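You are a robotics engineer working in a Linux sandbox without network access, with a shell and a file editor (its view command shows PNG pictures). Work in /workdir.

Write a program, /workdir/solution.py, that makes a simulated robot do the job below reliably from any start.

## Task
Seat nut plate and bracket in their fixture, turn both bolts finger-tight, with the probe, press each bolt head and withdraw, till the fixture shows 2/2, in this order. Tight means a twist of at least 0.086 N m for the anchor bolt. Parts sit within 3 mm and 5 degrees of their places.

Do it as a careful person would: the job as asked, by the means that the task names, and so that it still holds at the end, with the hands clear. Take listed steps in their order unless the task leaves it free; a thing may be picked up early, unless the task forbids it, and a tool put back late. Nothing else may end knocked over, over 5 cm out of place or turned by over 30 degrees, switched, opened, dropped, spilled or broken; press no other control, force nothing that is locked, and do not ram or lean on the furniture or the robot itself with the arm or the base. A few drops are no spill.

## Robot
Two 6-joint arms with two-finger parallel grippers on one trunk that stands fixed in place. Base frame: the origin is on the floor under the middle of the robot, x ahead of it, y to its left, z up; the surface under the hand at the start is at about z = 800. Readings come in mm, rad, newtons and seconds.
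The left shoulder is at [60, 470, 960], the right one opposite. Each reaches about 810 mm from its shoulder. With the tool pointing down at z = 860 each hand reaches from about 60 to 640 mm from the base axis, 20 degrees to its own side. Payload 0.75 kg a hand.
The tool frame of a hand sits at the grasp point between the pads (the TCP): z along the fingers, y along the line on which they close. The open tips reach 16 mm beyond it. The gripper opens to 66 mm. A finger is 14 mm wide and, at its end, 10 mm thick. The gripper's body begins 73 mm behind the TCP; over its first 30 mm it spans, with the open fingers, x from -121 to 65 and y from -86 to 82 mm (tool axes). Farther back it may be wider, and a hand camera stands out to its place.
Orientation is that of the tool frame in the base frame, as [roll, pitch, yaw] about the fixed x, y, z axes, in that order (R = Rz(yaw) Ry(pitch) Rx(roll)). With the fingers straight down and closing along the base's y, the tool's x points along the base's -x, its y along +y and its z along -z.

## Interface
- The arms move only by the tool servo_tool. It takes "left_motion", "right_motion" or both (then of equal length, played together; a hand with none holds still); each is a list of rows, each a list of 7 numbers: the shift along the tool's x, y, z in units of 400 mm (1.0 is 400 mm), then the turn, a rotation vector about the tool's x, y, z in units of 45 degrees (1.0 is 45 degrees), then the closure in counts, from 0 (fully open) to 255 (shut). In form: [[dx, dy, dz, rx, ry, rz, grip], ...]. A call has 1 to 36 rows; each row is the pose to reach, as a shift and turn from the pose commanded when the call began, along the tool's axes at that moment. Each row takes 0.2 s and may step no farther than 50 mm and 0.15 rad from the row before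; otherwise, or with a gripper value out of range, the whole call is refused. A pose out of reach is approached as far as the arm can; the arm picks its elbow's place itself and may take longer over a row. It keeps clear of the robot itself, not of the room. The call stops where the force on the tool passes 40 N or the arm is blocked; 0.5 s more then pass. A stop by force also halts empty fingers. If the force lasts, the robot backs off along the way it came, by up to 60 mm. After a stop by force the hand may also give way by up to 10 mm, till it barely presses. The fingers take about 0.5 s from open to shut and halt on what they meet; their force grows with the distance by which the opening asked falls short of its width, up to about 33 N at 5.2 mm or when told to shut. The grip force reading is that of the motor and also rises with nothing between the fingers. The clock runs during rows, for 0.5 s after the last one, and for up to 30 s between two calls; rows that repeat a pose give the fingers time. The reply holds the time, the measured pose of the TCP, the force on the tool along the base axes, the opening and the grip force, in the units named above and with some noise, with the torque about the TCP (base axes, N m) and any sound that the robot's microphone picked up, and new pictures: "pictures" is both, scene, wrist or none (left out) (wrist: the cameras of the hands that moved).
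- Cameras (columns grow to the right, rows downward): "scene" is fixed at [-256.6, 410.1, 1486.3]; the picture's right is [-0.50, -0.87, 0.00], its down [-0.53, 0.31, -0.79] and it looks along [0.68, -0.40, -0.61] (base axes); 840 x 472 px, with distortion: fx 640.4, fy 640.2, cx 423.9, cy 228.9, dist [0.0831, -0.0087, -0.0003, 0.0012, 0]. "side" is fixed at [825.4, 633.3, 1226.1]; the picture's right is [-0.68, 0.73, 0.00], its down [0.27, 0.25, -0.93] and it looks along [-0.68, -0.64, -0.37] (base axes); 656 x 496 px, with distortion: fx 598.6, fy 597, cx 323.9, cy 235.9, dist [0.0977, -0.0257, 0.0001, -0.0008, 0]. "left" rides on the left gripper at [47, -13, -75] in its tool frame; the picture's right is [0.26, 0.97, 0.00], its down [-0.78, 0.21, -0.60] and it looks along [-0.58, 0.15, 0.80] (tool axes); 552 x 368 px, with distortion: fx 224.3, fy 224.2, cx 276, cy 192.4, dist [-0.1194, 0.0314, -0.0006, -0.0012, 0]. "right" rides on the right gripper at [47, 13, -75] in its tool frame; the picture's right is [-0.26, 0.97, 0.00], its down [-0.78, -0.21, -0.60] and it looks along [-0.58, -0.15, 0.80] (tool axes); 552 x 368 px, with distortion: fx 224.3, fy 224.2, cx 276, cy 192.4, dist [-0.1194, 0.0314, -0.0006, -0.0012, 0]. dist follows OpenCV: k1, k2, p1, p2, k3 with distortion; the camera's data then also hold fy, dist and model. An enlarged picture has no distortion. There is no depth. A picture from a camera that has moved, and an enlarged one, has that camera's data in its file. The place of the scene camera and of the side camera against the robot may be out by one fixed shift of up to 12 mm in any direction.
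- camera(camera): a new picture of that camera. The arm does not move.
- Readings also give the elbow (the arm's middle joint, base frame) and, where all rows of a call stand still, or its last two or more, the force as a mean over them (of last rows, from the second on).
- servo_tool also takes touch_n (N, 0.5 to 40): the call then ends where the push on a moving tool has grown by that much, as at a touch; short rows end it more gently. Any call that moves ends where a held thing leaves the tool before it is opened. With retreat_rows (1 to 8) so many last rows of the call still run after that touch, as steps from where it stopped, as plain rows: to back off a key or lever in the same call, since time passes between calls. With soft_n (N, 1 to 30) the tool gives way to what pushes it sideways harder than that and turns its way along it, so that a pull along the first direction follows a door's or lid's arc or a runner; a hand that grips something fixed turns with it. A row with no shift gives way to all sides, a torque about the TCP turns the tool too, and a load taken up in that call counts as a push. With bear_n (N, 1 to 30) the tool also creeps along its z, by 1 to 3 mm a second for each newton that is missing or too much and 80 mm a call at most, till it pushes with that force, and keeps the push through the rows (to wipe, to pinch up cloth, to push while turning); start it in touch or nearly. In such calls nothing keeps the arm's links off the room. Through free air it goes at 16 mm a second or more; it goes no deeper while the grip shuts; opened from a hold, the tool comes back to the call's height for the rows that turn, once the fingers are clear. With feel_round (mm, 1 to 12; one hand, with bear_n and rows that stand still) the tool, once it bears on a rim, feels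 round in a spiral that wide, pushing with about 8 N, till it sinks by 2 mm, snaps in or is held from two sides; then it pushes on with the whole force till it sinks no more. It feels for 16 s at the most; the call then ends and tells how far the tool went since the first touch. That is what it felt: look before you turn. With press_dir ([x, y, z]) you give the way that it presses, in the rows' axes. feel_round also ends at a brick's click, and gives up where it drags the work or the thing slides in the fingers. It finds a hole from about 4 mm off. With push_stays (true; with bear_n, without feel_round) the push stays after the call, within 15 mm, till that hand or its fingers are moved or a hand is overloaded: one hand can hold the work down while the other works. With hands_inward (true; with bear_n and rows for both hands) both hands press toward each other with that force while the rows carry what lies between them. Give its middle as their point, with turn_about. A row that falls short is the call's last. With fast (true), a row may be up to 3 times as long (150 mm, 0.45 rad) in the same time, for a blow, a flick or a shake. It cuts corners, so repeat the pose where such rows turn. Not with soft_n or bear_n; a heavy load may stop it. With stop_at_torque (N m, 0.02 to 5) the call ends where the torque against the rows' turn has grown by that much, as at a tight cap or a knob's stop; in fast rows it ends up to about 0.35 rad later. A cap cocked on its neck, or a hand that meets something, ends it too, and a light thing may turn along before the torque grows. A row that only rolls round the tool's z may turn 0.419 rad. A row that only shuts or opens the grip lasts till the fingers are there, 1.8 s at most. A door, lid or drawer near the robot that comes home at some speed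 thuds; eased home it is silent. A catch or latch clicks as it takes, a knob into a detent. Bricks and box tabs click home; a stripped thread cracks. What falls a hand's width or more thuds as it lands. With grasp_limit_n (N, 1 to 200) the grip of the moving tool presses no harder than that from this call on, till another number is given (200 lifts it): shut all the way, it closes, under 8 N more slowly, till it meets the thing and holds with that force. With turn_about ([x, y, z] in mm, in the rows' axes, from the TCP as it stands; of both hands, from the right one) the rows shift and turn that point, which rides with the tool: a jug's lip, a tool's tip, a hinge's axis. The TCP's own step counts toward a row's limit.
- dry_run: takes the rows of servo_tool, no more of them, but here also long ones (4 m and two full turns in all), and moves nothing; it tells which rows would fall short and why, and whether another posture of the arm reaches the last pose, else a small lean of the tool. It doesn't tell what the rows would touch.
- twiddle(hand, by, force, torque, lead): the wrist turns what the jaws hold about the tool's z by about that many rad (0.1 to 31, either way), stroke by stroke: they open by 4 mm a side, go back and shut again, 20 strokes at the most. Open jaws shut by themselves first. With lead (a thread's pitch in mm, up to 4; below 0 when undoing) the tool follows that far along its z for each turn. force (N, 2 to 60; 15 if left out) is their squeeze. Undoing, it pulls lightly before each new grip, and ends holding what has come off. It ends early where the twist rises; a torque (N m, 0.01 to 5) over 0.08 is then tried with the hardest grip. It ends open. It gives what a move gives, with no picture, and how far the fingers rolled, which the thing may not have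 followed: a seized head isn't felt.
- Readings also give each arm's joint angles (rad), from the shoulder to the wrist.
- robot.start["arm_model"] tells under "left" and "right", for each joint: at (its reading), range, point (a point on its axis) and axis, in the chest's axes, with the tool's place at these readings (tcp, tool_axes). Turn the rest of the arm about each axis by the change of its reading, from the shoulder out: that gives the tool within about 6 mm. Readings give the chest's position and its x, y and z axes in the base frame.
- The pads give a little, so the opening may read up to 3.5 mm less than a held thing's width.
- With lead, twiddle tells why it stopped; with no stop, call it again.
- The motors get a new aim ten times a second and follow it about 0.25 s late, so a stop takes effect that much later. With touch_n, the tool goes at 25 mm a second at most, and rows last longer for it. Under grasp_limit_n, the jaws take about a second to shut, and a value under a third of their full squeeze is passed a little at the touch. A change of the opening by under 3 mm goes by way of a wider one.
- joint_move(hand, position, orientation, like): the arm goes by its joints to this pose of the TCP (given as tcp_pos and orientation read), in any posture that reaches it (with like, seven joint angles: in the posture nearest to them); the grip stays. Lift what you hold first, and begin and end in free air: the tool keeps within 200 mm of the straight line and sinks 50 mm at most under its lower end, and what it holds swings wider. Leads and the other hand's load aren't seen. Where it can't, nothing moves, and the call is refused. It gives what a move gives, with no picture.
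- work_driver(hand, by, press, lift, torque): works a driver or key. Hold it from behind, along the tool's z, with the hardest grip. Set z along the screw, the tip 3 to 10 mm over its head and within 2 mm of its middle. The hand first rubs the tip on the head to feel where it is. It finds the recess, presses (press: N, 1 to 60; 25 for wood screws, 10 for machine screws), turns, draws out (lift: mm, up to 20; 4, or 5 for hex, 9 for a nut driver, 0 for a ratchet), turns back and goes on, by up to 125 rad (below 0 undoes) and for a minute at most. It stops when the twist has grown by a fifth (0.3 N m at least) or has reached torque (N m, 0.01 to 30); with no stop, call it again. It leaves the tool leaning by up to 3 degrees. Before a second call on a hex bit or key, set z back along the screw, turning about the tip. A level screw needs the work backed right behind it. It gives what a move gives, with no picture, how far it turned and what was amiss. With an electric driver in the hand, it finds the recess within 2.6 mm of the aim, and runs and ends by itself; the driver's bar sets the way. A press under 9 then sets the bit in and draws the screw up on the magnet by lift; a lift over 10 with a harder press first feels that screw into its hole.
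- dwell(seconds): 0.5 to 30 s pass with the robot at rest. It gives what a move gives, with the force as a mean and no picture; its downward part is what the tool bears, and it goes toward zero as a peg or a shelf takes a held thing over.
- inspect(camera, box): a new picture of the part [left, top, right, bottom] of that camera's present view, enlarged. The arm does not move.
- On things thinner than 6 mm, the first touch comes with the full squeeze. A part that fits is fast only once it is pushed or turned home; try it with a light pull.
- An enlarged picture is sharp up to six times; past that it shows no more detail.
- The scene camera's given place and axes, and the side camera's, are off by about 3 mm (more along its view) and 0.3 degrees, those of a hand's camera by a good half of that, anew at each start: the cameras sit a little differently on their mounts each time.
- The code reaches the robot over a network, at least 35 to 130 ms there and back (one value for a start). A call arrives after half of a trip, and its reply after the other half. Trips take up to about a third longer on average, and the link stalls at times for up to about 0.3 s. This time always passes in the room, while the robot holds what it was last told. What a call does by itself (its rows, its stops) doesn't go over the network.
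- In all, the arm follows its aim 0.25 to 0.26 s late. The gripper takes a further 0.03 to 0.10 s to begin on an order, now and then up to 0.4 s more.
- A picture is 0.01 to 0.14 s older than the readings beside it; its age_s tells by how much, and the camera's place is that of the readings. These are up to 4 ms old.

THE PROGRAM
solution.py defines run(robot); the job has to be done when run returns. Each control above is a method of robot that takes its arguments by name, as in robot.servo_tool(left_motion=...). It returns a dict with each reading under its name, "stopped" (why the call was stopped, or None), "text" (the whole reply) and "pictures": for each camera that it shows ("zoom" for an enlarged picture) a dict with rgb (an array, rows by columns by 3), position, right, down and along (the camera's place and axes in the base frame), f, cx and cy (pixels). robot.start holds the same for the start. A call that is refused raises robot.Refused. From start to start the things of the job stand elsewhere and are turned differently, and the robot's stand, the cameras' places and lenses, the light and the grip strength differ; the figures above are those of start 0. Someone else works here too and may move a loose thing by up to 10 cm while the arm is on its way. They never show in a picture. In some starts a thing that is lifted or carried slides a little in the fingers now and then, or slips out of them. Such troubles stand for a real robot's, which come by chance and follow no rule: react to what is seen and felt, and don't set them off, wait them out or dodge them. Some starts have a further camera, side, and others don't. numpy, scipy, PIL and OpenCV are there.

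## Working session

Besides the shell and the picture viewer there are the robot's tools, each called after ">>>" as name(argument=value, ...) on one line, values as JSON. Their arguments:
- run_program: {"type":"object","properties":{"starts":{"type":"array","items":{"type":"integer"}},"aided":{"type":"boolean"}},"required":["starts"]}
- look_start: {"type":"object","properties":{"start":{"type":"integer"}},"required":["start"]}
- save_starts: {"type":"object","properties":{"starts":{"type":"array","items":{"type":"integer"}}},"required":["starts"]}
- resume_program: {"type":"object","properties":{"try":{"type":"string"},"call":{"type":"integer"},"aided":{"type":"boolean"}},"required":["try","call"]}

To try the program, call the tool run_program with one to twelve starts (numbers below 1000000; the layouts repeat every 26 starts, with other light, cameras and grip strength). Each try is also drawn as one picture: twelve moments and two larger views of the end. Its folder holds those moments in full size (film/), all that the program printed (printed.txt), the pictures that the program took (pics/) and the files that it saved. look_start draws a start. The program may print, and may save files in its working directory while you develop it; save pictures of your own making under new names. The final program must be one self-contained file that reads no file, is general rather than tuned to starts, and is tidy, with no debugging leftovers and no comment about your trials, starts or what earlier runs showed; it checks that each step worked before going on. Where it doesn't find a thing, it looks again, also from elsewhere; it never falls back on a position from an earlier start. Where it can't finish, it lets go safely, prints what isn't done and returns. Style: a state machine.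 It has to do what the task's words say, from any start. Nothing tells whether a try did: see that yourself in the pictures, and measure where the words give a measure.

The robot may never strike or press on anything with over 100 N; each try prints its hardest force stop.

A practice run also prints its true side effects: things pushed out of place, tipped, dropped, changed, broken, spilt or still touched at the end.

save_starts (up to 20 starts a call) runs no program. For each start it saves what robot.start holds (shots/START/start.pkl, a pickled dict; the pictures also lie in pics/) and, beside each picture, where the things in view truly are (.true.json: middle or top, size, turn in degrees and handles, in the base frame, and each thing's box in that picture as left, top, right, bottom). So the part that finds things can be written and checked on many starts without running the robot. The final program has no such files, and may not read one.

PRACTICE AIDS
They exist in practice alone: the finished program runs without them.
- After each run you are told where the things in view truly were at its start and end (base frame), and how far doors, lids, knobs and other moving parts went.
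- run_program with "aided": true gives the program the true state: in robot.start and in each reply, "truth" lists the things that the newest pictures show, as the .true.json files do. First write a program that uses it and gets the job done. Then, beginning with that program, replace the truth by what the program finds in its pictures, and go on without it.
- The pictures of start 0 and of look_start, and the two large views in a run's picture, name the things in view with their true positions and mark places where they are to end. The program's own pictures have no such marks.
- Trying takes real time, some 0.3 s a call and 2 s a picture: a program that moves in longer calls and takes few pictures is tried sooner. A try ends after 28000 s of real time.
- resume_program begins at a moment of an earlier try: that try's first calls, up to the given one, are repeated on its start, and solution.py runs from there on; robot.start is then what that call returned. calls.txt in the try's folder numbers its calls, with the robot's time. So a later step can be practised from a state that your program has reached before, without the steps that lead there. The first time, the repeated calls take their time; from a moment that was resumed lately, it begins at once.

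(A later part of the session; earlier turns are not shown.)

```bash
cd /workdir; cat src/k_scout.py
```

```text
# ---------------------------------------------------------------- looking for things

def slanted(heading):
    """A line of sight that runs down at a slant, toward a heading."""
    return np.array([0.6 * np.cos(heading), 0.6 * np.sin(heading), -0.8])


def wobbles(shape, turns):
    return np.array([shift(shape.middle) @ rotation @ shift(-shape.middle) for rotation in turns])


def turn_grid(*degrees):
    return [turn(np.array(vector) * DEG) for vector in itertools.product(*degrees)]


def orange_spots(view):
    hsv = cv2.cvtColor(cv2.GaussianBlur(view.rgb, (0, 0), 1), cv2.COLOR_RGB2HSV)
    _, _, stats, middles = cv2.connectedComponentsWithStats(cv2.inRange(hsv, (4, 140, 90), (17, 255, 255)))
    return [middles[k + 1] for k in np.argsort(-stats[1:, 4])[:5] if stats[k + 1, 4] > 40]


def probes_behind(view, pixel):
    """The poses of a probe that stands, leans or lies on the bench with its cap at this pixel."""
    caps = LYING[PROBE][:, :3] @ (0, 0, PROBE_CAP, 1)
    return [shift(view.on_level(pixel, TABLE + cap[2]) - cap) @ pose for cap, pose in zip(caps, LYING[PROBE])]


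def lying_poses(shape, tilts):
    """Poses at rest on z = 0, for pairs of a tilt and the headings that go with it, in degrees."""
    return np.array([resting(shape, 0, 0, heading * DEG, tilt * DEG, 0) for tilt, headings in tilts for heading in headings])


LYING = {PLATE: lying_poses(PLATE, [(0, range(0, 180, 5)), (90, range(0, 180, 5))]),
         BRACKET: lying_poses(BRACKET, [(0, range(0, 360, 3))]),
         BLOCK: lying_poses(BLOCK, [(0, range(0, 180, 5))]),
         HOLDER: lying_poses(HOLDER, [(0, range(0, 360, 6))]),
         BOLT: lying_poses(BOLT, [(0, (0, 20, 40)), (180, (0, 20, 40)), (35, range(0, 360, 30)),
                                  (66, range(0, 360, 15)), (112, range(0, 360, 15))]),
         PROBE: lying_poses(PROBE, [(0, (0,))] + [(tilt, range(0, 360, 6)) for tilt in (12, 24, 34, 42, 49, 57, 66, 77, 88.5)])}
WOBBLES = {PLATE: wobbles(PLATE, turn_grid(range(-10, 11, 5), range(-24, 25, 12), range(-8, 9, 4))),
           BRACKET: wobbles(BRACKET, turn_grid(range(-10, 11, 5), range(-24, 25, 8), range(-6, 7, 3))),
           BLOCK: wobbles(BLOCK, turn_grid((0,), (0,), range(-8, 9, 4))),
           HOLDER: wobbles(HOLDER, turn_grid((0,), (0,), range(-8, 9, 4))),
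           PROBE: wobbles(PROBE, turn_grid(range(-12, 13, 3), range(-12, 13, 3), (0,))),
           BOLT: wobbles(BOLT, [turn(Z * heading) @ turn(Y * tilt) @ turn(Z * (spin - heading)) for tilt in np.linspace(0, np.pi, 11)
                                for heading in np.linspace(0, 2 * np.pi, int(20 * np.sin(tilt)) + 1, endpoint=False)
                                for spin in np.arange(3) * 20 * DEG])}
LOOSE = spread((8, 8, 12), 7)


class Scout:
    """Carries the hands' cameras about and finds the things on the bench."""
    SIGHT = unit(np.array([-0.15, 0.0, 1.0]))       # the middle of what a hand's camera sees past the fingers

    def __init__(self, robot):
        self.robot, self.belief = robot, Belief()
        self.bench = Bench(self.belief)
        self.arms = [Arm(robot, side, self.belief) for side in ('left', 'right')]
        self.cameras = {arm: Camera(robot, arm.side, self.belief, arm) for arm in self.arms}
        self.fixed_cameras = [Camera(robot, name, self.belief) for name in ('scene', 'side') if name in robot.start['pictures']]
        self.planner, self.overview = Planner(self.bench, self.arms), []

    @staticmethod
    def rest_pose(arm):
        return shift(arm.linkage.shoulder + (230, 0, 130)) @ DOWN

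    def at_rest(self, arm):
        return length(arm.pose[:3, 3] - self.rest_pose(arm)[:3, 3]) < 40

    def park(self, arm):
        if not self.at_rest(arm):
            arm.follow(self.planner.route(arm, self.rest_pose(arm)), 40)

    def travel(self, arm, target):
        for other in self.arms:
            if other is not arm:
                self.park(other)
        arm.follow(self.planner.route(arm, target), 14 if arm.held else 40)

    def rise(self, arm, height=0.0):
        """Lifts a hand straight up, at least this far, till it and what it holds are clear of everything."""
        obstacles, start = self.bench.obstacles(), arm.pose
        while height < 240 and self.planner.room(arm, arm.linkage.solve(shift(0, 0, height) @ start, spare=5),
                                                 arm.gap, obstacles, arm.held) < 6:
            height += 6
        if height:
            arm.glide(arm.linkage.tool(arm.linkage.solve(shift(0, 0, height) @ start, spare=5)), pace=5)

    def go_see(self, point, distance, arms=None, along=-Z, turned=0.0, thing=None):
        """Brings a hand's camera to where it sees a point: if it can, along that direction and turned so about it."""
        aims = np.array([turn(Z * heading) @ turn(Y * tilt) @ turn(Z * (roll - heading)) @ DOWN
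                         for tilt in np.array([0, 15, 30, 45]) * DEG for heading in np.arange(12 if tilt else 1) * 30 * DEG
                         for roll in np.arange(8) * 45 * DEG])
        sights = aims[:, :3, :3] @ self.SIGHT
        wishes = 12 * (1 - sights @ along) + 1.5 * (1 + aims[:, :2, 0] @ (np.cos(turned), np.sin(turned)))
        options = []
        for arm, stretch in itertools.product(arms or self.arms, (1, 1.25, 1.6)):
            poses = shift(point) @ aims @ shift(-self.cameras[arm].local[:3, 3] - stretch * distance * self.SIGHT)
            costs = self.planner.strain(arm, poses, upright=0) + wishes + 5 * (stretch - 1) + 1.0 * self.at_rest(arm)
            options += [(cost, arm, pose) for cost, pose in zip(costs, poses) if cost < np.inf]
        obstacles = self.bench.obstacles()
        solids = [(other.shape, inverse(other.pose)) for other in self.bench.things
                  if other.found and other.rider is None and thing not in (None, other)]
        for fussy, (_, arm, pose) in itertools.product((True, False), sorted(options, key=lambda option: option[0])):
            eye = carry(pose, self.cameras[arm].local[:3, 3])
            target = (point + 12 * unit(eye - point))[None]
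            if fussy and any(shape.hides(carry(back, eye), carry(back, target), 4)[0] for shape, back in solids):
                continue
            if self.bench.clearance(*self.bench.arm_cloud(arm, arm.linkage.solve(pose), arm.gap, arm.held), obstacles) >= 12:
                self.travel(arm, pose)
                return arm
        raise Setback('no hand can get a view of the place')

    def look(self, arm, *things, border=12):
        """One picture around some things, and whether each was found in it."""
        view = self.cameras[arm].shoot(np.vstack([carry(thing.pose, thing.shape.corners) for thing in things]), border)
        return [self.bench.track(thing, view) for thing in things]

    def picture(self, camera, points=None, border=10, seen=None):
        view = camera.shoot(points, border)
        if view is None:
            raise Setback(f'the {camera.name} camera does not see the place')
        view.blockers = self.bench.blockers(view, seen)
        return view

    def find_fixture(self):
        """Looks along the bench till the fixture shows, and then sets both arms' errors by it."""
        fixture = self.bench.fixture
        for turns, x, y in itertools.product((np.arange(-2, 3), np.arange(120)), (400, 500, 320), (0, 220, -220)):
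            arm = self.go_see(np.array([x, y, TABLE]), 400)
            self.cameras[arm].calibrate()
            places = np.array([(x + dx, y + dy, TABLE) for dx in (-80, 0, 80) for dy in range(-200, 201, 100)])
            view = self.picture(self.cameras[arm], places, 70)
            top = view.from_above(places, 170, 0.8)
            fits = [fit for place in places for fit in
                    top.search(FIXTURE, [shift(place) @ turn(Z * k * 3 * DEG) for k in turns], 55, level=True)[:1]]
            for fit in sorted(fits, key=lambda fit: -fit.support * min(fit.seen + 0.3, 1))[:2]:
                say('   fixture candidate', fit.pose[:3, 3], fit.support, fit.seen)
                self.bench.set_down(fixture, fit.pose, (25, 25, 0.3), (0.1, 0.1, 4))
                if self.take_bearings(arm):
                    return
                fixture.local = None
        raise Setback('the fixture is nowhere to be seen')

    def take_bearings(self, arm):
        """Learns an arm's errors from views of the fixture; tells whether it showed."""
        fixture, shown = self.bench.fixture, 0
        for along, turned in ((-Z, 0), (slanted(0.5), 0.9), (slanted(-0.5), -0.9), (slanted(0), 0)):
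            self.go_see(fixture.pose[:3, 3], 320, [arm], along, turned, fixture)
            self.cameras[arm].calibrate()
            view = self.picture(self.cameras[arm], carry(fixture.pose, FIXTURE.corners), 15 if shown else 60)
            shown += self.bench.track(fixture, view, least=0.55)
            if shown == 3:
                break
        return shown > 0

    def survey_patch(self, centre, half, along=-Z):
        """A picture of a patch of the bench, with the patch's tiles."""
        fixture = self.bench.fixture.pose
        counts = np.ceil(np.array(half) / 50)
        tiles = carry(fixture, [(centre[0] + x, centre[1] + y, 0) for x, y in itertools.product(
            *((np.arange(n) - (n - 1) / 2) * 2 * h / n for n, h in zip(counts, half)))])
        middle = tiles.mean(axis=0)
        arm = self.go_see(middle, 130 + 3 * half[1], along=along, turned=np.sign(middle[1]) * np.pi / 2 * (half[0] > half[1]))
        return self.picture(self.cameras[arm], tiles, 65), tiles

    def survey_strip(self, offset=0, along=-Z):
        return [self.survey_patch((20, y), (150, 90), along) for y in range(offset + 380, -420, -180)]

    def scan(self, thing, view, tiles):
        """Rough poses at which a picture may show a thing."""
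        shape = thing.shape
        fingers = view.blockers[-1:] if view.source.rider else []
        known = [(other.shape, other.pose, 0.6) for other in self.bench.things if other.found and other is not thing]
        view.blockers = known + fingers
        if shape is PROBE:
            rough = [fit for pixel in orange_spots(view) for fit in view.search(PROBE, probes_behind(view, pixel), 5)[:3]]
        else:
            top = view.from_above(tiles, 50 + shape.radius, 1.2 / shape.grain)
            for other, pose, _ in view.blockers:
                top.pass_over(other, pose, whole=other not in (FIXTURE, LOADED_FIXTURE, BRACKET))
            rough = [fit for tile in tiles for fit in top.search(shape, shift(tile) @ LYING[shape], 55, level=True)[:2]]
        rough = sorted((fit for fit in rough if self.bench.holds(carry(fit.pose, shape.middle))), key=lambda fit: -fit.merit)[:6]
        for fit in rough:
            while fit.pose[2, 3] < TABLE + 90 and not self.bench.admits(thing, fit.pose, 3):
                fit.pose = shift(3 * unit(view.eye - fit.pose[:3, 3])) @ fit.pose
        fits = [view.refine(shape, fit.pose, fit.pose, spread((3, 3, 5), 3), 2.4 * shape.grain) for fit in rough]
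        return [Fit(fit.pose, min(fit.support, 1.5 * first.support), fit.seen) for first, fit in zip(rough, fits)]

    def surveys(self, thing):
        """Sets of pictures in which to seek a thing: those at hand, its last place, then the whole strip from new sides."""
        if thing.last_seen is None:
            yield self.overview
        for half, along in ((70, -Z), (140, -Z), (110, slanted(1.2)), (110, slanted(-1.2))) if thing.last_seen is not None else ():
            x, y, _ = carry(inverse(self.bench.fixture.pose), thing.last_seen)
            yield [self.survey_patch((np.clip(x, half - 130, 170 - half), y + side * half / 2), (half, 70), along)
                   for side in ((0,) if half == 70 else (1, -1))]
        for offset, along in ((90, -Z), (45, slanted(1.4)), (135, slanted(-1.4))):
            self.overview = self.survey_strip(offset, along)
            yield self.overview

    def locate(self, thing):
        """Makes sure of where a thing lies; if it is not where it was, it is sought."""
        if thing.rider is not None or thing.examined or thing.found and self.examine(thing):
            return
        if thing.found:
            self.bench.lose(thing)
        refuted = []
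        for patches in self.surveys(thing):
            if thing.shape is PROBE:
                cameras = self.fixed_cameras + [self.cameras[arm] for arm in self.arms]
                patches = patches + [(self.picture(camera), None) for camera in cameras]
            fits = []
            for patch in patches:
                fresh = [fit for fit in self.scan(thing, *patch)
                         if sum(length((carry(fit.pose, thing.shape.middle) - spot)[:2]) < 20 for spot in refuted) < 2]
                fits = sorted(fits + fresh, key=lambda fit: -fit.merit)
                if fits and fits[0].merit > 0.69 and not refuted:
                    break
            say('   SCAN', thing.name, [(carry(f.pose, thing.shape.middle).round().astype(int).tolist(), round(f.support, 2), round(float(f.seen), 2)) for f in fits[:5]])
            tried = 0
            for fit in fits:
                middle = carry(fit.pose, thing.shape.middle)
                if tried < 2 and fit.merit > 0.36 and not (tried and any(length((middle - spot)[:2]) < 20 for spot in refuted)):
                    self.bench.set_down(thing, fit.pose, 5, 5)
                    if self.examine(thing):
                        return
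                    refuted.append(middle)
                    thing.local, tried = None, tried + 1
        raise Setback(f'the {thing.name} is nowhere to be seen')

    def sight_upright(self, bolt, foot):
        """Follows a bolt that is expected to stand at a place on the fixture from three sides; tells whether it does."""
        bench, before = self.bench, bolt.local
        bench.set_down(bolt, shift(foot), (1.5, 1.5, 3), (1, 1, 20))
        for along in (-Z, slanted(0.9), slanted(-0.9)):
            arm = self.go_see(bolt.middle, 170, along=along, thing=bolt)
            self.look(arm, bench.fixture, bench.bracket)
            bolt.examined = self.bench.track(bolt, self.picture(self.cameras[arm], bolt.middle, 35), least=0.5)
            if not bolt.examined:
                bolt.local = before
                break
        return bolt.examined

    def close_up(self, thing, along):
        """A close picture of a thing, and the poses that fit it best."""
        shape, fixture = thing.shape, self.bench.fixture
        arm = self.go_see(thing.middle, 140 + 1.7 * shape.radius, along=along, thing=thing)
        if length(thing.middle - fixture.middle) < 120:
            self.look(arm, fixture)
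        view = self.picture(self.cameras[arm], carry(thing.pose, shape.corners), 22, thing)
        rough = view.search(shape, thing.pose @ WOBBLES[shape], 22)[:10]
        fits = [view.refine(shape, fit.pose, fit.pose, LOOSE, 2.4 * shape.grain) for fit in rough]
        return view, sorted(fits, key=lambda fit: -fit.merit)[:4]

    def examine(self, thing):
        """Pins a roughly known thing down from two sides; tells whether it is really there."""
        shape, looks, best = thing.shape, [], Fit(None)
        across = wrapped(heading_of(thing.pose) + (np.pi / 2 if shape in STANCES else 0), np.pi)
        across = 0.0 if shape in STANCES and tilt_of(thing.pose) < 20 * DEG else across
        for along in (-Z, slanted(across), slanted(across + 1.3), slanted(across - 1.3)):
            looks.append(self.close_up(thing, along))
            for pair in looks[:-1]:
                for (view, fits), (other, _) in itertools.permutations((pair, looks[-1])):
                    if unit(view.eye - thing.middle) @ unit(other.eye - thing.middle) < np.cos((17 if len(looks) < 4 else 9) * DEG):
                        agreed = [view.agree(other, shape, fit, LOOSE) for fit in fits]
                        sound = [fit for fit in agreed if fit.seen > 0.3 and self.bench.admits(thing, fit.pose, 2.5 + shape.radius / 8)]
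                        best = max([best, *sound], key=lambda fit: fit.merit)
            single = max((fit for _, fits in looks for fit in fits), key=lambda fit: fit.merit, default=Fit(None))
            EXAMINED(self, thing, looks, single, best)
            if best.merit > 0.6 - 0.025 * len(looks):
                self.bench.settle_at(thing, best.pose)
                self.bench.track(thing, looks[-1][0])
                return True
            if len(looks) > 1 and single.merit < 0.48:
                break
            if single.merit > 0.48:
                thing.local = single.pose
        return False
```

```bash
cd /workdir; cat src/l_hands.py
```

```text
# ---------------------------------------------------------------- picking up and putting down

class Descent:
    """The way of a held thing straight down to a place on a base, kept up with what is believed of both."""
    RINGS = [(radius * np.cos(angle), radius * np.sin(angle))
             for radius, count in ((1.8, 5), (3.6, 9)) for angle in np.arange(count) * 4 * np.pi / count]

    def __init__(self, thing, base, place):
        self.thing, self.arm, self.base, self.place = thing, thing.rider, base, place
        self.planned = self.goal @ inverse(thing.local)

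    @property
    def goal(self):
        return self.base.pose @ self.place

    @property
    def point(self):
        """The thing's foot, on the tool."""
        return self.thing.local[:3, 3]

    @property
    def height(self):
        return self.thing.middle[2] - carry(self.goal, self.thing.shape.middle)[2]

    def tool(self, up, aside=(0, 0)):
        local = self.thing.local
        return shift(*aside, up) @ unspun(self.thing.shape, self.goal, self.planned @ local) @ inverse(local)

    def sink(self, entry, press, aside=(0, 0)):
        """Goes down step by step while the thing follows, aiming at most `press` below the place."""
        before = np.inf
        while before - 1.5 > self.height > 0.5 - press:
            before = self.height
            stride = 12 if 14 < before < entry - 10 else 4.5
            self.arm.glide(self.tool(max(before - stride, -press), aside), pace=1.5, touching=True)


class Hands(Scout):
    """Picks things up, carries them, works them into their places and lets them go."""

    def confirm(self, arm, thing, *marks):
        """Makes sure that a thing is where it is believed to be, or close by. The marks tell where the hand is."""
        if marks:
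            self.look(arm, *marks)
        if not self.look(arm, thing)[0]:
            self.belief.loosen(thing, spread((5, 5, 0.5), (1, 1, 6)))
            if not self.look(arm, thing, border=25)[0]:
                thing.examined = False
                raise Setback(f'the {thing.name} is not where it was')

    def check_hold(self, thing, *marks):
        """Follows a held thing as it slides or swings in the fingers. One that no longer shows is marked as unknown."""
        arm, bench = thing.rider, self.bench
        if arm.gap < 1:
            raise Setback(f'the {thing.name} has left the hand')
        if marks:
            self.look(arm, *marks)
        for border in (14, 30) if thing.examined else ():
            self.belief.loosen(thing, spread((0.7, 0.15, 0.7), (0.3, 0.6, 1)) if thing.shape is BOLT else spread((1.2, 0.2, 1.2), (1, 3, 1)))
            view = self.picture(self.cameras[arm], carry(thing.pose, thing.shape.corners), border, thing)
            bench.note_swing(thing, view)
            if bench.track(thing, view):
                return
        if thing.examined:
            thing.examined = False
            raise Setback(f'the {thing.name} does not show between the fingers')

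    def pick(self, leg):
        arm, thing, planned = leg.arm, leg.thing, leg.thing.pose

        def tool(back):
            return unspun(thing.shape, thing.pose, planned) @ leg.grasp.hold @ shift(0, 0, -back)
        arm.set_gap(leg.opening)
        self.travel(arm, tool(60))
        self.belief.loosen(thing, spread((2, 2, 0), (0, 0, 2)))
        self.confirm(arm, thing)
        arm.glide(tool(28))
        self.confirm(arm, thing)
        arm.settle(tool(20), across=1.0, upward=2.5, degrees=1.5)
        arm.glide(tool(1), pace=5)
        arm.settle(tool(0), across=0.8, upward=0.8)
        self.confirm(arm, thing)
        arm.settle(tool(0), across=0.6, upward=0.8, degrees=1.2)
        local = inverse(arm.pose) @ thing.pose
        for force in (5, 15, 200) if thing.shape is BOLT else (200,):       # a sudden grip may shoot a bolt away
            arm.set_gap(0, force)
            if not max(leg.grasp.width - 4, 1) < arm.gap < leg.grasp.width + 2:
                arm.set_gap(leg.opening)
                self.bench.set_down(thing, thing.pose, 3, 5)
                raise Setback(f'the fingers missed the {thing.name}')
        self.bench.take_up(thing, arm, local)
        thing.examined = not leg.grasp.endwise
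        self.rise(arm, 18)
        self.check_hold(thing)

    def hover(self, way, entry, marks):
        """Carries a thing to just over a rim that lies `entry` above its place."""
        self.travel(way.arm, way.tool(entry + 22))
        for height in (entry + 10, entry + 4):
            self.check_hold(way.thing, *marks)
            if length(twist_between(way.planned, way.tool(0))[3:]) > 12 * DEG and way.thing.examined:
                raise Setback(f'the {way.thing.name} has swung in the fingers')
            way.arm.glide(way.tool(height), pace=6 if height > entry + 5 else 2)

    def lower_in(self, way, entry, press, marks=()):
        """Brings a held thing down to its place, through a rim that lies `entry` above it."""
        thing, arm = way.thing, way.arm
        self.hover(way, entry, marks)
        arm.settle(way.tool(entry + 3), way.point, across=0.5 if entry else 1.5, upward=1.8, degrees=(0.9, 0.9, 0.5))
        way.sink(entry, press)
        if entry and thing.shape is PROBE:
            self.peck(way, entry, press, marks)
        elif entry:
            self.jiggle(way, entry, press)
        self.check_hold(thing, *marks)
        if way.height > (2.5 if entry else 5 if thing.examined else 20):
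            raise Setback(f'the {thing.name} does not go down')

    @staticmethod
    def jiggle(way, entry, press):
        """Swings a flat thing round in widening circles till it no longer catches."""
        for radius in (3, 4.5, 6, 7.5):
            way.arm.circle(way.point, radius)
            way.sink(entry, press)
            if way.height < 1.5:
                break

    def peck(self, way, entry, press, marks):
        """A long thing that catches would swing in the fingers if it were dragged, so it is lifted and set beside."""
        for count, aside in enumerate([(0, 0)] + way.RINGS):
            if way.height < 2.5:
                break
            say('   PECK', np.round(aside, 1), tw(twist_between(way.goal, way.thing.pose)), TRUTH(way.thing))
            way.arm.glide(shift(0, 0, 4.5) @ way.arm.pose, pace=2, touching=True)
            if count % 3 == 0:
                self.check_hold(way.thing, *marks)
            way.arm.glide(way.tool(way.height - 1, aside), pace=2, touching=True)
            way.arm.nudge(way.tool(way.height - 0.5, aside), way.point, touching=True)
            way.sink(entry, press, aside)

    def stand_in(self, way, entry, marks):
        """Stands a bolt in a hole. Pressed on the rim it would tip in the fingers, so there it is lifted and set anew."""
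        bolt, arm = way.thing, way.arm
        self.hover(way, entry + 3, marks)
        for aside in [(0, 0)] + way.RINGS[:5]:
            arm.settle(way.tool(entry + 7, aside), way.point, across=1.2, upward=2, degrees=(1.2, 1.2, 4))
            self.check_hold(bolt, *marks)
            for _ in range(7):
                arm.nudge(way.tool(max(min(way.height - 0.4, entry + 2.5), entry + 1), aside), way.point)
                if way.height < entry + 3.2 and length(arm.miss(way.tool(0, aside), way.point)[:2]) < 0.55:
                    break
            say('   OVER', np.round(aside, 1), tw(twist_between(way.goal, bolt.pose)), TRUTH(bolt))
            for up in (entry - 1, 1, -1.5, -2.5):
                arm.nudge(way.tool(max(up, way.height - 4), aside), way.point, touching=True)
                say('   STAND', up, tw(twist_between(way.goal, bolt.pose)), arm.force)
            self.check_hold(bolt)
            say('   STOOD', tw(twist_between(way.goal, bolt.pose)), way.height, tilt_of(bolt.pose) / DEG, TRUTH(bolt))
            if way.height < 3.3:
                return
            if tilt_of(bolt.pose) > 9 * DEG:
                arm.glide(shift(0, 0, 25) @ arm.pose, pace=3)
                raise Setback(f'the {bolt.name} has tipped in the fingers')
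            arm.glide(shift(0, 0, entry + 12 - way.height) @ arm.pose, pace=3)
        raise Setback(f'the {bolt.name} does not go into its hole')

    def release(self, thing, drop=0.0):
        arm, pose = thing.rider, shift(0, 0, -drop) @ thing.pose
        arm.set_gap(arm.gap + (10 if thing.shape is not BRACKET else 6.5))
        self.bench.set_down(thing, pose, 2, 3)
        arm.glide(arm.pose @ shift(0, 0, -45), pace=6)
        self.rise(arm)

    def put_down(self, thing, place=None):
        """Leaves a held thing on the bench: at this place, or else at any free one."""
        goal = None if place is None else self.planner.end_for(thing, turned_copies(thing.shape, place))
        for tilt in STANCES.get(thing.shape, (0,)):
            if goal is None:
                places, costs = self.planner.out_of_the_way(thing, tilt)
                spun = [unspun(thing.shape, place, thing.pose) for place in places] if tilt else places
                goal = self.planner.end_for(thing, np.array(spun), costs) if len(places) else None
        if goal is None:
            raise Setback(f'there is no place for the {thing.name}')
        fixture = self.bench.fixture
        self.lower_in(Descent(thing, fixture, inverse(fixture.pose) @ goal), 0, 0.7 if thing.shape is BOLT else 2.0)
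        self.release(thing)

    def move(self, leg):
        self.pick(leg)
        if leg.interim:
            self.put_down(leg.thing, leg.goal)
            self.locate(leg.thing)

    def free_hands(self):
        for arm in self.arms:
            if arm.held is not None:
                self.put_down(arm.held)
        for thing in self.bench.loose:
            self.locate(thing)

    def fetch(self, thing, base, places, extra=0.0):
        """Gets a thing into a hand, gripped so that it can go to one of some places on a base; gives the way there."""
        for _ in range(8):
            if thing.rider is not None and thing.examined:
                goal = self.planner.end_for(thing, base.pose @ places, extra)
                if goal is not None:
                    return Descent(thing, base, inverse(base.pose) @ goal)
            self.free_hands()
            leg = self.planner.next_leg(thing, base.pose @ places, extra)
            if leg.arm is not None:
                self.move(leg)
            elif thing.shape is BOLT:
                self.rake(thing)
            else:
                thing.examined = False
                break
        raise Setback(f'the {thing.name} could not be gripped as it has to be')

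    def push(self, thing, strokes):
        """Presses the shut fingertips on a thing, along the best of some strokes: each a cost, a first and a last point."""
        before = thing.middle
        arm, first, last = self.planner.pushing(thing, strokes)
        arm.set_gap(0)
        self.travel(arm, shift(0, 0, 25) @ first)
        self.confirm(arm, thing)
        moved, thing.examined = shift(thing.middle - before), False
        arm.settle(shift(0, 0, 10) @ moved @ first, across=1.5, upward=1.5, degrees=3)
        for tool, up, pace in ((first, -3, 2), (last, -3, 2), (last, 45, 6)):
            arm.glide(shift(0, 0, up) @ moved @ tool, pace, touching=up < 0)

    def rake(self, bolt):
        """Draws a bolt that no grip gets at toward more room."""
        cloud, back = carry(bolt.pose, bolt.shape.cloud), inverse(self.bench.fixture.pose)
        top, obstacles = cloud[cloud[:, 2].argmax()], [pair for pair in self.bench.obstacles([bolt]) if pair[0] is not FURNITURE]
        strokes = []
        for pull in (carry(turn(Z * heading), 35 * X) for heading in np.arange(12) * 30 * DEG):
            rooms = [self.bench.clearance(cloud + share * pull + Z, np.zeros(len(cloud)), obstacles, 40) for share in (0.3, 0.6, 1)]
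            depth = carry(back, top + pull)[0]
            if min(rooms) > -1 and (depth > FRONT + 35 or pull[0] > 0) and (depth < BACK - 20 or pull[0] < 0):
                strokes.append((-rooms[-1] / 3, top, top + pull))
        self.push(bolt, strokes)

    def recover(self):
        """After a setback: notes what has left a hand, and takes the hands clear of the work."""
        for arm in self.arms:
            arm.set_gap(0 if arm.held else np.clip(arm.gap + 4, 10, arm.OPEN))
            if arm.held and arm.gap < 1:
                self.bench.let_fall(arm.held)
            if not self.at_rest(arm):
                with contextlib.suppress(Setback, self.robot.Refused):
                    arm.glide(shift(0, 0, 20) @ arm.pose if arm.held else arm.pose @ shift(0, 0, -25), pace=5, touching=True)
                with contextlib.suppress(self.robot.Refused):
                    arm.start_afresh()
                self.rise(arm)
```

```bash
cd /workdir; cat src/m_job.py; cat prog.py test10.py
```

```text
# ---------------------------------------------------------------- the job

def shows_full_count(view, fixture):
    """Whether the display's first sign, the count, is the same as its third, the total. None if it can't be read."""
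    corners = np.float32([(0, 0), (400, 0), (400, 88), (0, 88)])
    warp = cv2.getPerspectiveTransform(np.float32(view.project(carry(fixture, SCREEN))), corners)
    green = cv2.warpPerspective(view.rgb, warp, (400, 88))[:, :, 1]
    cv2.imwrite('scr%03d.png' % SPY.n, green)
    if not view.shows(carry(fixture, SCREEN)).all() or np.percentile(green, 25) > 70 or green.max() < 130:
        return None
    count, total = green[8:80, 40:96], green[4:84, 114:186]
    say('READ', (count > 110).mean(), cv2.matchTemplate(total, count, cv2.TM_CCOEFF_NORMED).max())
    return (count > 110).mean() > 0.15 and cv2.matchTemplate(total, count, cv2.TM_CCOEFF_NORMED).max() > 0.85


class Job(Hands):
    """The state machine. Each state is a method that checks or does one step, and gives the next state."""
    VISITS = 10         # to one state, before the job is given up
    ROUNDS = 4          # of pressing both heads
    TIGHT = 0.16        # N m

    def __init__(self, robot):
        super().__init__(robot)
        self.holes, self.bolt, self.tight_bolts, self.pressed = [HOLE_Y, -HOLE_Y], None, [], []
        self.flattened, self.rounds, self.visits = False, 0, collections.Counter()
        self.undone = ['nut plate seated', 'bracket seated', 'bolts tight', 'heads pressed and 2/2 shown', 'probe in its holder']

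    def carry_out(self):
        state, upset = self.survey, False
        while state is not None:
            self.visits[state] += 1
            if self.visits[state] > self.VISITS:
                state = {self.let_go: self.withdraw, self.withdraw: None}.get(state, self.let_go)
                continue
            try:
                say('STATE', state.__name__, SPY.n)
                if upset:
                    self.recover()
                upset = False
                state = state()
            except (Setback, self.robot.Refused) as trouble:
                say('SETBACK', trouble)
                upset = True
        print('Not done: ' + ', '.join(self.undone) if self.undone else 'The job is done.')

    def done(self, step):
        self.undone = [other for other in self.undone if other != step]

    def survey(self):
        bench = self.bench
        if not bench.fixture.found:
            self.find_fixture()
        for arm in self.arms:
            if not self.cameras[arm].calibrated and not self.take_bearings(arm):
                raise Setback(f'the {arm.side} camera does not find the fixture')
        self.overview = self.survey_strip()
        for thing in (bench.probe, bench.holder, bench.block, *bench.loose):
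            self.locate(thing)
        return self.seat_plate

    def miss_from(self, thing, places):
        """How far a thing's corners lie beside or above the nearest of some places on the fixture."""
        if thing.rider is not None:
            return np.inf
        self.locate(thing)
        corners = carry(inverse(self.bench.fixture.pose) @ thing.pose, thing.shape.corners)
        misses = [np.maximum(corners - carry(place, thing.shape.corners), (-np.inf, -np.inf, 0)) for place in places]
        miss = np.linalg.norm(misses, axis=2).max(axis=1).min()
        say('SITS', thing.name, miss, tw(twist_between(self.bench.fixture.pose @ places[0], thing.pose)))
        return miss

    def seat_plate(self):
        bench = self.bench
        plate, fixture = bench.plate, bench.fixture
        places = turned_copies(PLATE, shift(NEST_X, 0, DECK))
        if self.miss_from(plate, places) < 3.2:
            bench.fix(plate, DECK)
            self.done('nut plate seated')
            return self.seat_bracket
        self.lower_in(self.fetch(plate, fixture, places), 6.8, 2.5, [fixture])
        self.release(plate)
        return self.seat_plate

    def seat_bracket(self):
        bench = self.bench
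        bracket, fixture, seat = bench.bracket, bench.fixture, shift(BRACKET_X, 0, REST)
        miss = self.miss_from(bracket, [seat])
        if miss < 3.5:
            bench.fix(bracket, REST)
            fixture.shape = LOADED_FIXTURE
            self.done('bracket seated')
            return self.start_bolt
        pins = np.array([(*pin, REST) for pin in PINS])
        holes = carry(inverse(fixture.pose) @ bracket.pose @ inverse(seat), pins) if miss < 40 else np.inf
        if np.linalg.norm((holes - pins)[:, :2], axis=1).max() < 3.5 and not self.flattened:
            self.flattened = True
            spots = [(x, y, SHEET) for x in (-22, -7, 8) for y in (-48, 0, 48)]
            self.push(bracket, [(then[2] - now[2], now, np.r_[now[:2], then[2]])
                                for now, then in zip(carry(bracket.pose, spots), carry(fixture.pose @ seat, spots))])
            return self.seat_bracket
        self.flattened = False
        drops = np.arange(7, 15.1, 1.0)
        costs = ((drops - 7) / 5) ** 2 + 2 * np.maximum(drops - 13, 0)
        way = self.fetch(bracket, fixture, np.array([shift(0, 0, drop) @ seat for drop in drops]), costs)
        drop = way.place[2, 3] - REST
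        self.lower_in(way, PIN_HEIGHT - drop, 0, [fixture])
        self.release(bracket, drop)
        return self.seat_bracket

    def hole_depth(self, bolt, expected):
        """The height of a bolt's tip on the fixture if it stands in the present hole, else None."""
        if bolt.rider is not None:
            return None
        bench = self.bench
        foot = carry(bench.bracket.pose, (NEST_X - BRACKET_X, self.holes[0], expected - REST))
        if not bolt.examined and length((bolt.middle if bolt.found else bolt.last_seen) - foot) < 40:
            self.sight_upright(bolt, foot)
        self.locate(bolt)
        top = carry(bolt.pose, (0, 0, BOLT_TOP)) - carry(bench.bracket.pose, (NEST_X - BRACKET_X, self.holes[0], -REST))
        say('HOLE', bolt.name, top - (0, 0, BOLT_TOP), tilt_of(bolt.pose) / DEG, TRUTH(bolt))
        if length(top[:2]) < 4.5 and tilt_of(bolt.pose) < 20 * DEG and top[2] - BOLT_TOP < BOLT_STARTED + 2.8:
            return top[2] - BOLT_TOP

    def start_bolt(self):
        bench = self.bench
        bracket, side = bench.bracket, self.holes[0]
        if self.bolt is None:
            self.free_hands()
            self.bolt = max([bolt for bolt in bench.bolts if bolt in bench.loose], key=lambda bolt: bolt.middle[1] * side)
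        if self.hole_depth(self.bolt, BOLT_STARTED) is not None:
            return self.tighten_bolt
        places = turned_copies(BOLT, shift(NEST_X - BRACKET_X, side, BOLT_STARTED - REST))
        self.stand_in(self.fetch(self.bolt, bracket, places), REST + SHEET - BOLT_STARTED, [bench.fixture, bracket])
        self.release(self.bolt)
        return self.start_bolt

    def tighten_bolt(self):
        bench, bolt = self.bench, self.bolt
        tip = self.hole_depth(bolt, np.clip(bolt.pose[2, 3] - TABLE, BOLT_HOME, BOLT_STARTED) if bolt.found else BOLT_HOME + 5)
        if tip is None:
            return self.start_bolt
        self.free_hands()
        bench.level(bolt, min(tip, BOLT_STARTED))
        cost, arm, attitude, ends = self.planner.turning(bolt)
        for other in bench.loose:
            if other is not bolt and cost > 5:
                with bench.without(other):
                    in_the_way = self.planner.turning(bolt)[0] + 3 < cost
                leg = self.planner.aside(other, bolt.middle) if in_the_way else Leg()
                if leg.arm:
                    self.move(leg)
                    return self.tighten_bolt
        if arm is None:
            raise Setback(f'no hand has room to turn the {bolt.name}')
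        say('TURNING', cost, arm.side, ends)
        try:
            self.turn_home(bolt, arm, attitude, ends)
        finally:
            bolt.examined = False
        tip = self.hole_depth(bolt, BOLT_HOME)
        if tip is None or tip > BOLT_HOME + 3.5:
            raise Setback(f'the {bolt.name} is not home')
        bench.fix(bolt, BOLT_HOME)
        self.tight_bolts.append(bolt)
        self.holes, self.bolt = self.holes[1:], None
        self.visits.clear()
        if self.holes:
            return self.start_bolt
        self.done('bolts tight')
        return self.press_heads

    def turn_home(self, bolt, arm, attitude, ends):
        """Turns a bolt in by its head, stroke by stroke, till two strokes running end at the twist."""
        marks = self.bench.fixture, self.bench.bracket

        def tool(up, roll):
            pose = shift(*bolt.middle[:2], bolt.pose[2, 3] + HEAD_GRIP + up) @ attitude @ shift(0, 0, -TIPS)
            return pose @ turn(Z * (roll - arm.linkage.solve(pose)[5]))
        arm.set_gap(TURNING_GAP)
        self.travel(arm, tool(30, ends[0]))
        self.confirm(arm, bolt, *marks)
        arm.glide(tool(10, ends[0]), pace=5)
        arm.settle(tool(8, ends[0]), across=1.0, upward=2)
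        arm.glide(tool(0.5, ends[0]), pace=3)
        stops, total = 0, 0.0
        for stroke in itertools.count():
            arm.settle(tool(0, arm.joints[5]), across=0.9, upward=0.9, degrees=1.5)
            arm.set_gap(0)
            if not 12 < arm.gap < 17.5:
                arm.set_gap(TURNING_GAP)
                raise Setback(f'the fingers missed the head of the {bolt.name}')
            begin, near_home = arm.joints[5], bolt.pose[2, 3] < TABLE + BOLT_HOME + 2
            try:
                arm.roll(ends[1], 0.2 if near_home else 0.39, stop_at_torque=self.TIGHT)
                stops = 0
            except Stopped as stop:
                stops += 1
                say('STOP', stop)
            turned = arm.joints[5] - begin
            total += turned
            arm.set_gap(TURNING_GAP)
            sunk = min(PITCH * turned / (2 * np.pi), max(bolt.pose[2, 3] - TABLE - BOLT_HOME, 0))
            bolt.local = shift(0, 0, -sunk) @ bolt.local @ turn(-Z * turned)
            say('stroke', stroke, '%.2f' % turned, bolt.pose[:3, 3], TRUTH(bolt))
            if stops >= 2:
                break
            if total > 1.6 * 2 * np.pi * (BOLT_STARTED - BOLT_HOME) / PITCH:
                raise Setback(f'the {bolt.name} does not get tight')
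            arm.roll(ends[0])
            if stroke % 3 == 0 or stops:
                self.belief.loosen(bolt, spread((0.3, 0.3, 1.0), (1, 1, 15)))
                self.confirm(arm, bolt, *marks)
        arm.glide(arm.pose @ shift(0, 0, -40), pace=6)
        self.rise(arm)

    def press_heads(self):
        bench = self.bench
        for bolt in self.tight_bolts:
            if bolt not in self.pressed:
                way = self.fetch(bench.probe, bolt, turned_copies(PROBE, shift(0, 0, BOLT_TOP - SOCKET)))
                self.lower_in(way, SOCKET, 3 + self.rounds, [bench.fixture, bench.bracket])
                way.arm.wait(1.0)
                say('PRESS', tw(twist_between(way.goal, bench.probe.pose)), TRUTH(bench.probe), TRUTH(bolt))
                way.arm.glide(shift(0, 0, 30 - way.height) @ way.arm.pose, pace=4)
                self.pressed.append(bolt)
        return self.stow_probe

    def stow_probe(self):
        bench = self.bench
        probe, holder = bench.probe, bench.holder
        if probe.rider is None:
            self.locate(probe)
            if length(carry(inverse(holder.pose), probe.pose[:3, 3]) - (0, 0, HOLDER_FLOOR)) < 12:
                self.done('probe in its holder')
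                return self.read_display
        if self.visits[self.stow_probe] > 4:
            self.free_hands()
            return self.read_display
        way = self.fetch(probe, holder, turned_copies(PROBE, shift(0, 0, HOLDER_RIM + 2)))
        self.lower_in(Descent(probe, holder, shift(0, 0, HOLDER_FLOOR - HOLDER_RIM - 2) @ way.place), HOLDER_RIM - HOLDER_FLOOR, 2, [holder])
        self.release(probe)
        return self.stow_probe

    def read_display(self):
        """Goes on if the count is full. If not, the heads are pressed again, every second time after more tightening."""
        fixture = self.bench.fixture
        for heading in (0.3, -0.3, 0.6, -0.6):
            screen = carry(fixture.pose, SCREEN)
            arm = self.go_see(screen.mean(axis=0), 240, along=unit(slanted(heading + heading_of(fixture.pose)) + 0.3 * Z), thing=fixture)
            self.look(arm, fixture)
            full = shows_full_count(self.picture(self.cameras[arm], carry(fixture.pose, SCREEN), 10, fixture), fixture.pose)
            if full:
                self.done('heads pressed and 2/2 shown')
                return self.withdraw
            if full is not None and heading < 0:
                break
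        self.pressed, self.rounds = [], self.rounds + 1
        if self.rounds == self.ROUNDS:
            return self.withdraw
        self.undone = ['heads pressed and 2/2 shown', 'probe in its holder']
        self.visits.clear()
        return self.press_heads if self.rounds % 2 else self.tighten_again

    def tighten_again(self):
        for bolt in self.tight_bolts:
            cost, arm, attitude, ends = self.planner.turning(bolt)
            if arm is not None:
                self.turn_home(bolt, arm, attitude, ends)
        return self.press_heads

    def let_go(self):
        for arm in self.arms:
            if arm.held is not None:
                self.put_down(arm.held)
        return self.withdraw

    def withdraw(self):
        for arm in self.arms:
            self.park(arm)
        return None


def run(robot):
    Job(robot).carry_out()
import pickle,time,traceback
LOG=open('log.txt','w')
T0=time.time(); NSET=0
class Abort(BaseException): pass
def say(*a,**k):
    global NSET
    if a and isinstance(a[0],str) and a[0]=='STATE': a=a+('%.0f min'%((time.time()-T0)/60),)
    print(*a,file=LOG,flush=True,**k)
    NSET+=bool(a) and isinstance(a[0],str) and a[0]=='SETBACK'
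    if NSET>MAXSET or time.time()-T0>60*MAXMIN: raise Abort()
MAXSET,MAXMIN=6,85
np.set_printoptions(linewidth=200,suppress=True,precision=2)
def tw(t): return np.r_[t[:3],t[3:]/DEG].round(2)
class Spy:
    def __init__(s,r): s.r=r; s.start=r.start; s.Refused=r.Refused; s.n=0; s.truth=r.start.get('truth')
    known={}
    def watch(s,k):
        for x in s.truth or []:
            if x['name'] in ('nut plate','anchor bracket','probe','bolt block','anchor bolt'):
                old=s.known.setdefault(x['name'],[]); c=np.array(x['centre'])
                if not any(length(c-o)<6 for o in old): old.append(c); say('   ',s.n,'TRUTHNEW',x['name'],x['centre'],x['yaw'],x['tilt'])
    def __getattr__(s,k):
        def f(**kw):
            s.n+=1; r=getattr(s.r,k)(**kw); s.truth=r.get('truth',s.truth)
            s.watch(k)
            extra=[x for x in r['text'].split('\n') if not x.startswith(('left_','right_','chest','t:','taken','stops so far')) and 'joints allow' not in x and 'of its own' not in x]
            if extra: say('   ',s.n,k,'TEXT',extra)
            return r
        return f
SPY=None
def draw(view,items,text):
    im=view.rgb[:,:,::-1].copy()
    for n,(shape,pose) in enumerate(items):
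        for p in view.outline(shape,pose)[1]: cv2.circle(im,tuple(np.round(p*16).astype(int).tolist()),10,[(0,0,255),(0,200,0)][n],-1,cv2.LINE_AA,4)
    cv2.putText(im,text,(5,22),0,.7,(0,0,0),4); cv2.putText(im,text,(5,22),0,.7,(0,255,255),1)
    return im
_locate=View.locate; NAMES={FIXTURE:'fix',LOADED_FIXTURE:'fixL',PLATE:'plate',BRACKET:'bracket',BOLT:'bolt',PROBE:'probe',HOLDER:'holder',BLOCK:'block'}
def locate(v,shape,expected,doubt):
    f=_locate(v,shape,expected,doubt); n=NAMES.get(shape,'?')
    if QUIET: return f
    say('   ',SPY.n,'fit',n,'sup %.2f seen %.2f'%(f.support,f.seen),tw(twist_between(expected,f.pose)),'sd',tw(np.sqrt(np.diag(doubt))))
    cv2.imwrite('f%03d_%s.jpg'%(SPY.n,n),draw(v,[(shape,f.pose)],'%d %s %.2f'%(SPY.n,n,f.support)))
    return f
View.locate=locate
_settle=Arm.settle
def settle(a,target,point=(0,0,10),**k):
    n=SPY.n; m0=a.miss(target,point); r=_settle(a,target,point,**k); say('   ',SPY.n,'settle',SPY.n-n,tw(m0),'->',tw(a.miss(target,point)),'z %.1f'%a.pose[2,3],'F',a.force); return r
Arm.settle=settle
_gap=Arm.set_gap
def set_gap(a,gap,*p): _gap(a,gap,*p); say('   ',SPY.n,'gap asked %.1f got %.1f'%(gap,a.gap),*p)
Arm.set_gap=set_gap
def from_truth(H,truth):
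    b=H.bench; bolts=iter(b.bolts); rng=np.random.default_rng(0)
    for x in sorted(truth,key=lambda x:x['name']!='bracket fixture'):
        t={'bracket fixture':b.fixture,'nut plate':b.plate,'anchor bracket':b.bracket,'probe':b.probe,'bolt block':b.block}.get(x['name']) or (next(bolts) if x['name']=='anchor bolt' else None)
        if t: b.set_down(t,shift(*x['centre'][:2],800)@turn(Z*(x['yaw']+90)*DEG),(2,2,.3),(.2,.2,20 if t.shape is BOLT else 1))
    b.set_down(b.holder,b.fixture.pose@shift(57.5,-190,0),1,.3)
def run(robot):
    global SPY
    SPY=Spy(robot)
    try: test(SPY)
    except Abort: print('ABORT')
    except Exception: LOG.write(traceback.format_exc()); LOG.flush(); print('EXC')
_play=Arm.play
def play(a,path,*p,**k):
    q0=a.joints.copy()
    try: _play(a,path,*p,**k)
    finally:
        if VERBOSE: say('     ',SPY.n,'play',len(path),'go',tw(twist_between(a.linkage.tool(q0),a.linkage.tool(path[-1])))[:3].round(1),'left',tw(twist_between(a.pose,a.linkage.tool(path[-1]))).round(1),'dq',((path[-1]-q0)*1000).round().astype(int),'e',((path[-1]-a.joints)*1000).round().astype(int),'F',a.force.round().astype(int))
Arm.play=play
VERBOSE=False

def EXAMINED(H,thing,looks,single,best):
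    say('   ',SPY.n,'EXAM',thing.name,len(looks),'here',[round(f.merit,2) for f in looks[-1][1]],'both %.2f'%best.merit,'' if best.pose is None else '%s tilt %.1f'%(carry(best.pose,thing.shape.middle).round(1),tilt_of(best.pose)/DEG))
    v,fits=looks[-1]; items=[(thing.shape,f.pose) for f in fits[:1]]+([(thing.shape,best.pose)] if best.pose is not None else [])
    cv2.imwrite('f%03d_exam.jpg'%SPY.n,draw(v,items,'%d %s %.2f %.2f'%(SPY.n,thing.name,fits[0].merit if fits else 0,best.merit)))
_agree=View.agree
def agree(v,*a):
    global QUIET
    QUIET=True
    try: return _agree(v,*a)
    finally: QUIET=False
View.agree=agree; QUIET=False
TN={'bracket':'anchor bracket','nut plate':'nut plate','probe':'probe','fixture':'bracket fixture','block':'bolt block','holder':'-'}
SEEN={}
def TRUTH(thing):
    xs=[x for x in SPY.truth or [] if x['name']==TN.get(thing.name,'anchor bolt')]
    near=thing.middle if thing.found else thing.last_seen
    xs.sort(key=lambda x:length(np.array(x['centre'])-near))
    return (xs[0]['centre'],xs[0]['yaw'],xs[0]['tilt']) if xs else None
_loc=Scout.locate
def s_locate(H,thing):
    if thing.rider is not None or thing.examined: return
    t=time.time(); n=SPY.n; _loc(H,thing); say('LOCATED',thing.name,thing.middle.round(1),'tilt %.1f'%(tilt_of(thing.pose)/DEG),'TRUE',TRUTH(thing),'%d calls %.0fs'%(SPY.n-n,time.time()-t))
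Scout.locate=s_locate
_nl=Planner.next_leg
def nl(P,*a):
    pickle.dump(dict(things=[(t.name,t.pose if t.found else None,t.examined,t in P.bench.loose) for t in P.bench.things],arms=[(x.q,x.offsets) for x in P.arms],thing=a[0].name,goals=a[1],extra=a[2]),open('leg%03d.pkl'%SPY.n,'wb'))
    t=time.time(); leg=_nl(P,*a); ln=lambda T:np.degrees(np.arccos(np.clip(-T[2,2],-1,1)))
    if leg.arm is None: say('LEG NONE','%.1fs'%(time.time()-t)); return leg
    say('LEG',leg.thing.name,leg.arm.side,'cost %.1f'%leg.cost,'interim' if leg.interim else '','w',leg.grasp.width,'at',leg.grasp.hold[:3,3].round(),'lean %.0f/%.0f'%(ln(leg.thing.pose@leg.grasp.hold),ln(leg.goal@leg.grasp.hold)),'%.1fs'%(time.time()-t)); return leg
Planner.next_leg=nl

_ef=Planner.end_for
def ef(P,thing,*a):
    g=_ef(P,thing,*a); say('   ENDFOR',thing.name,'NONE' if g is None else (g[:3,3]-P.bench.fixture.pose[:3,3]).round(),'hold',inverse(thing.local)[:3,3].round(1),'tilt %.1f'%(tilt_of(thing.pose)/DEG)); return g
Planner.end_for=ef
def test(robot): Job(robot).carry_out(); say('END',SPY.n)
```

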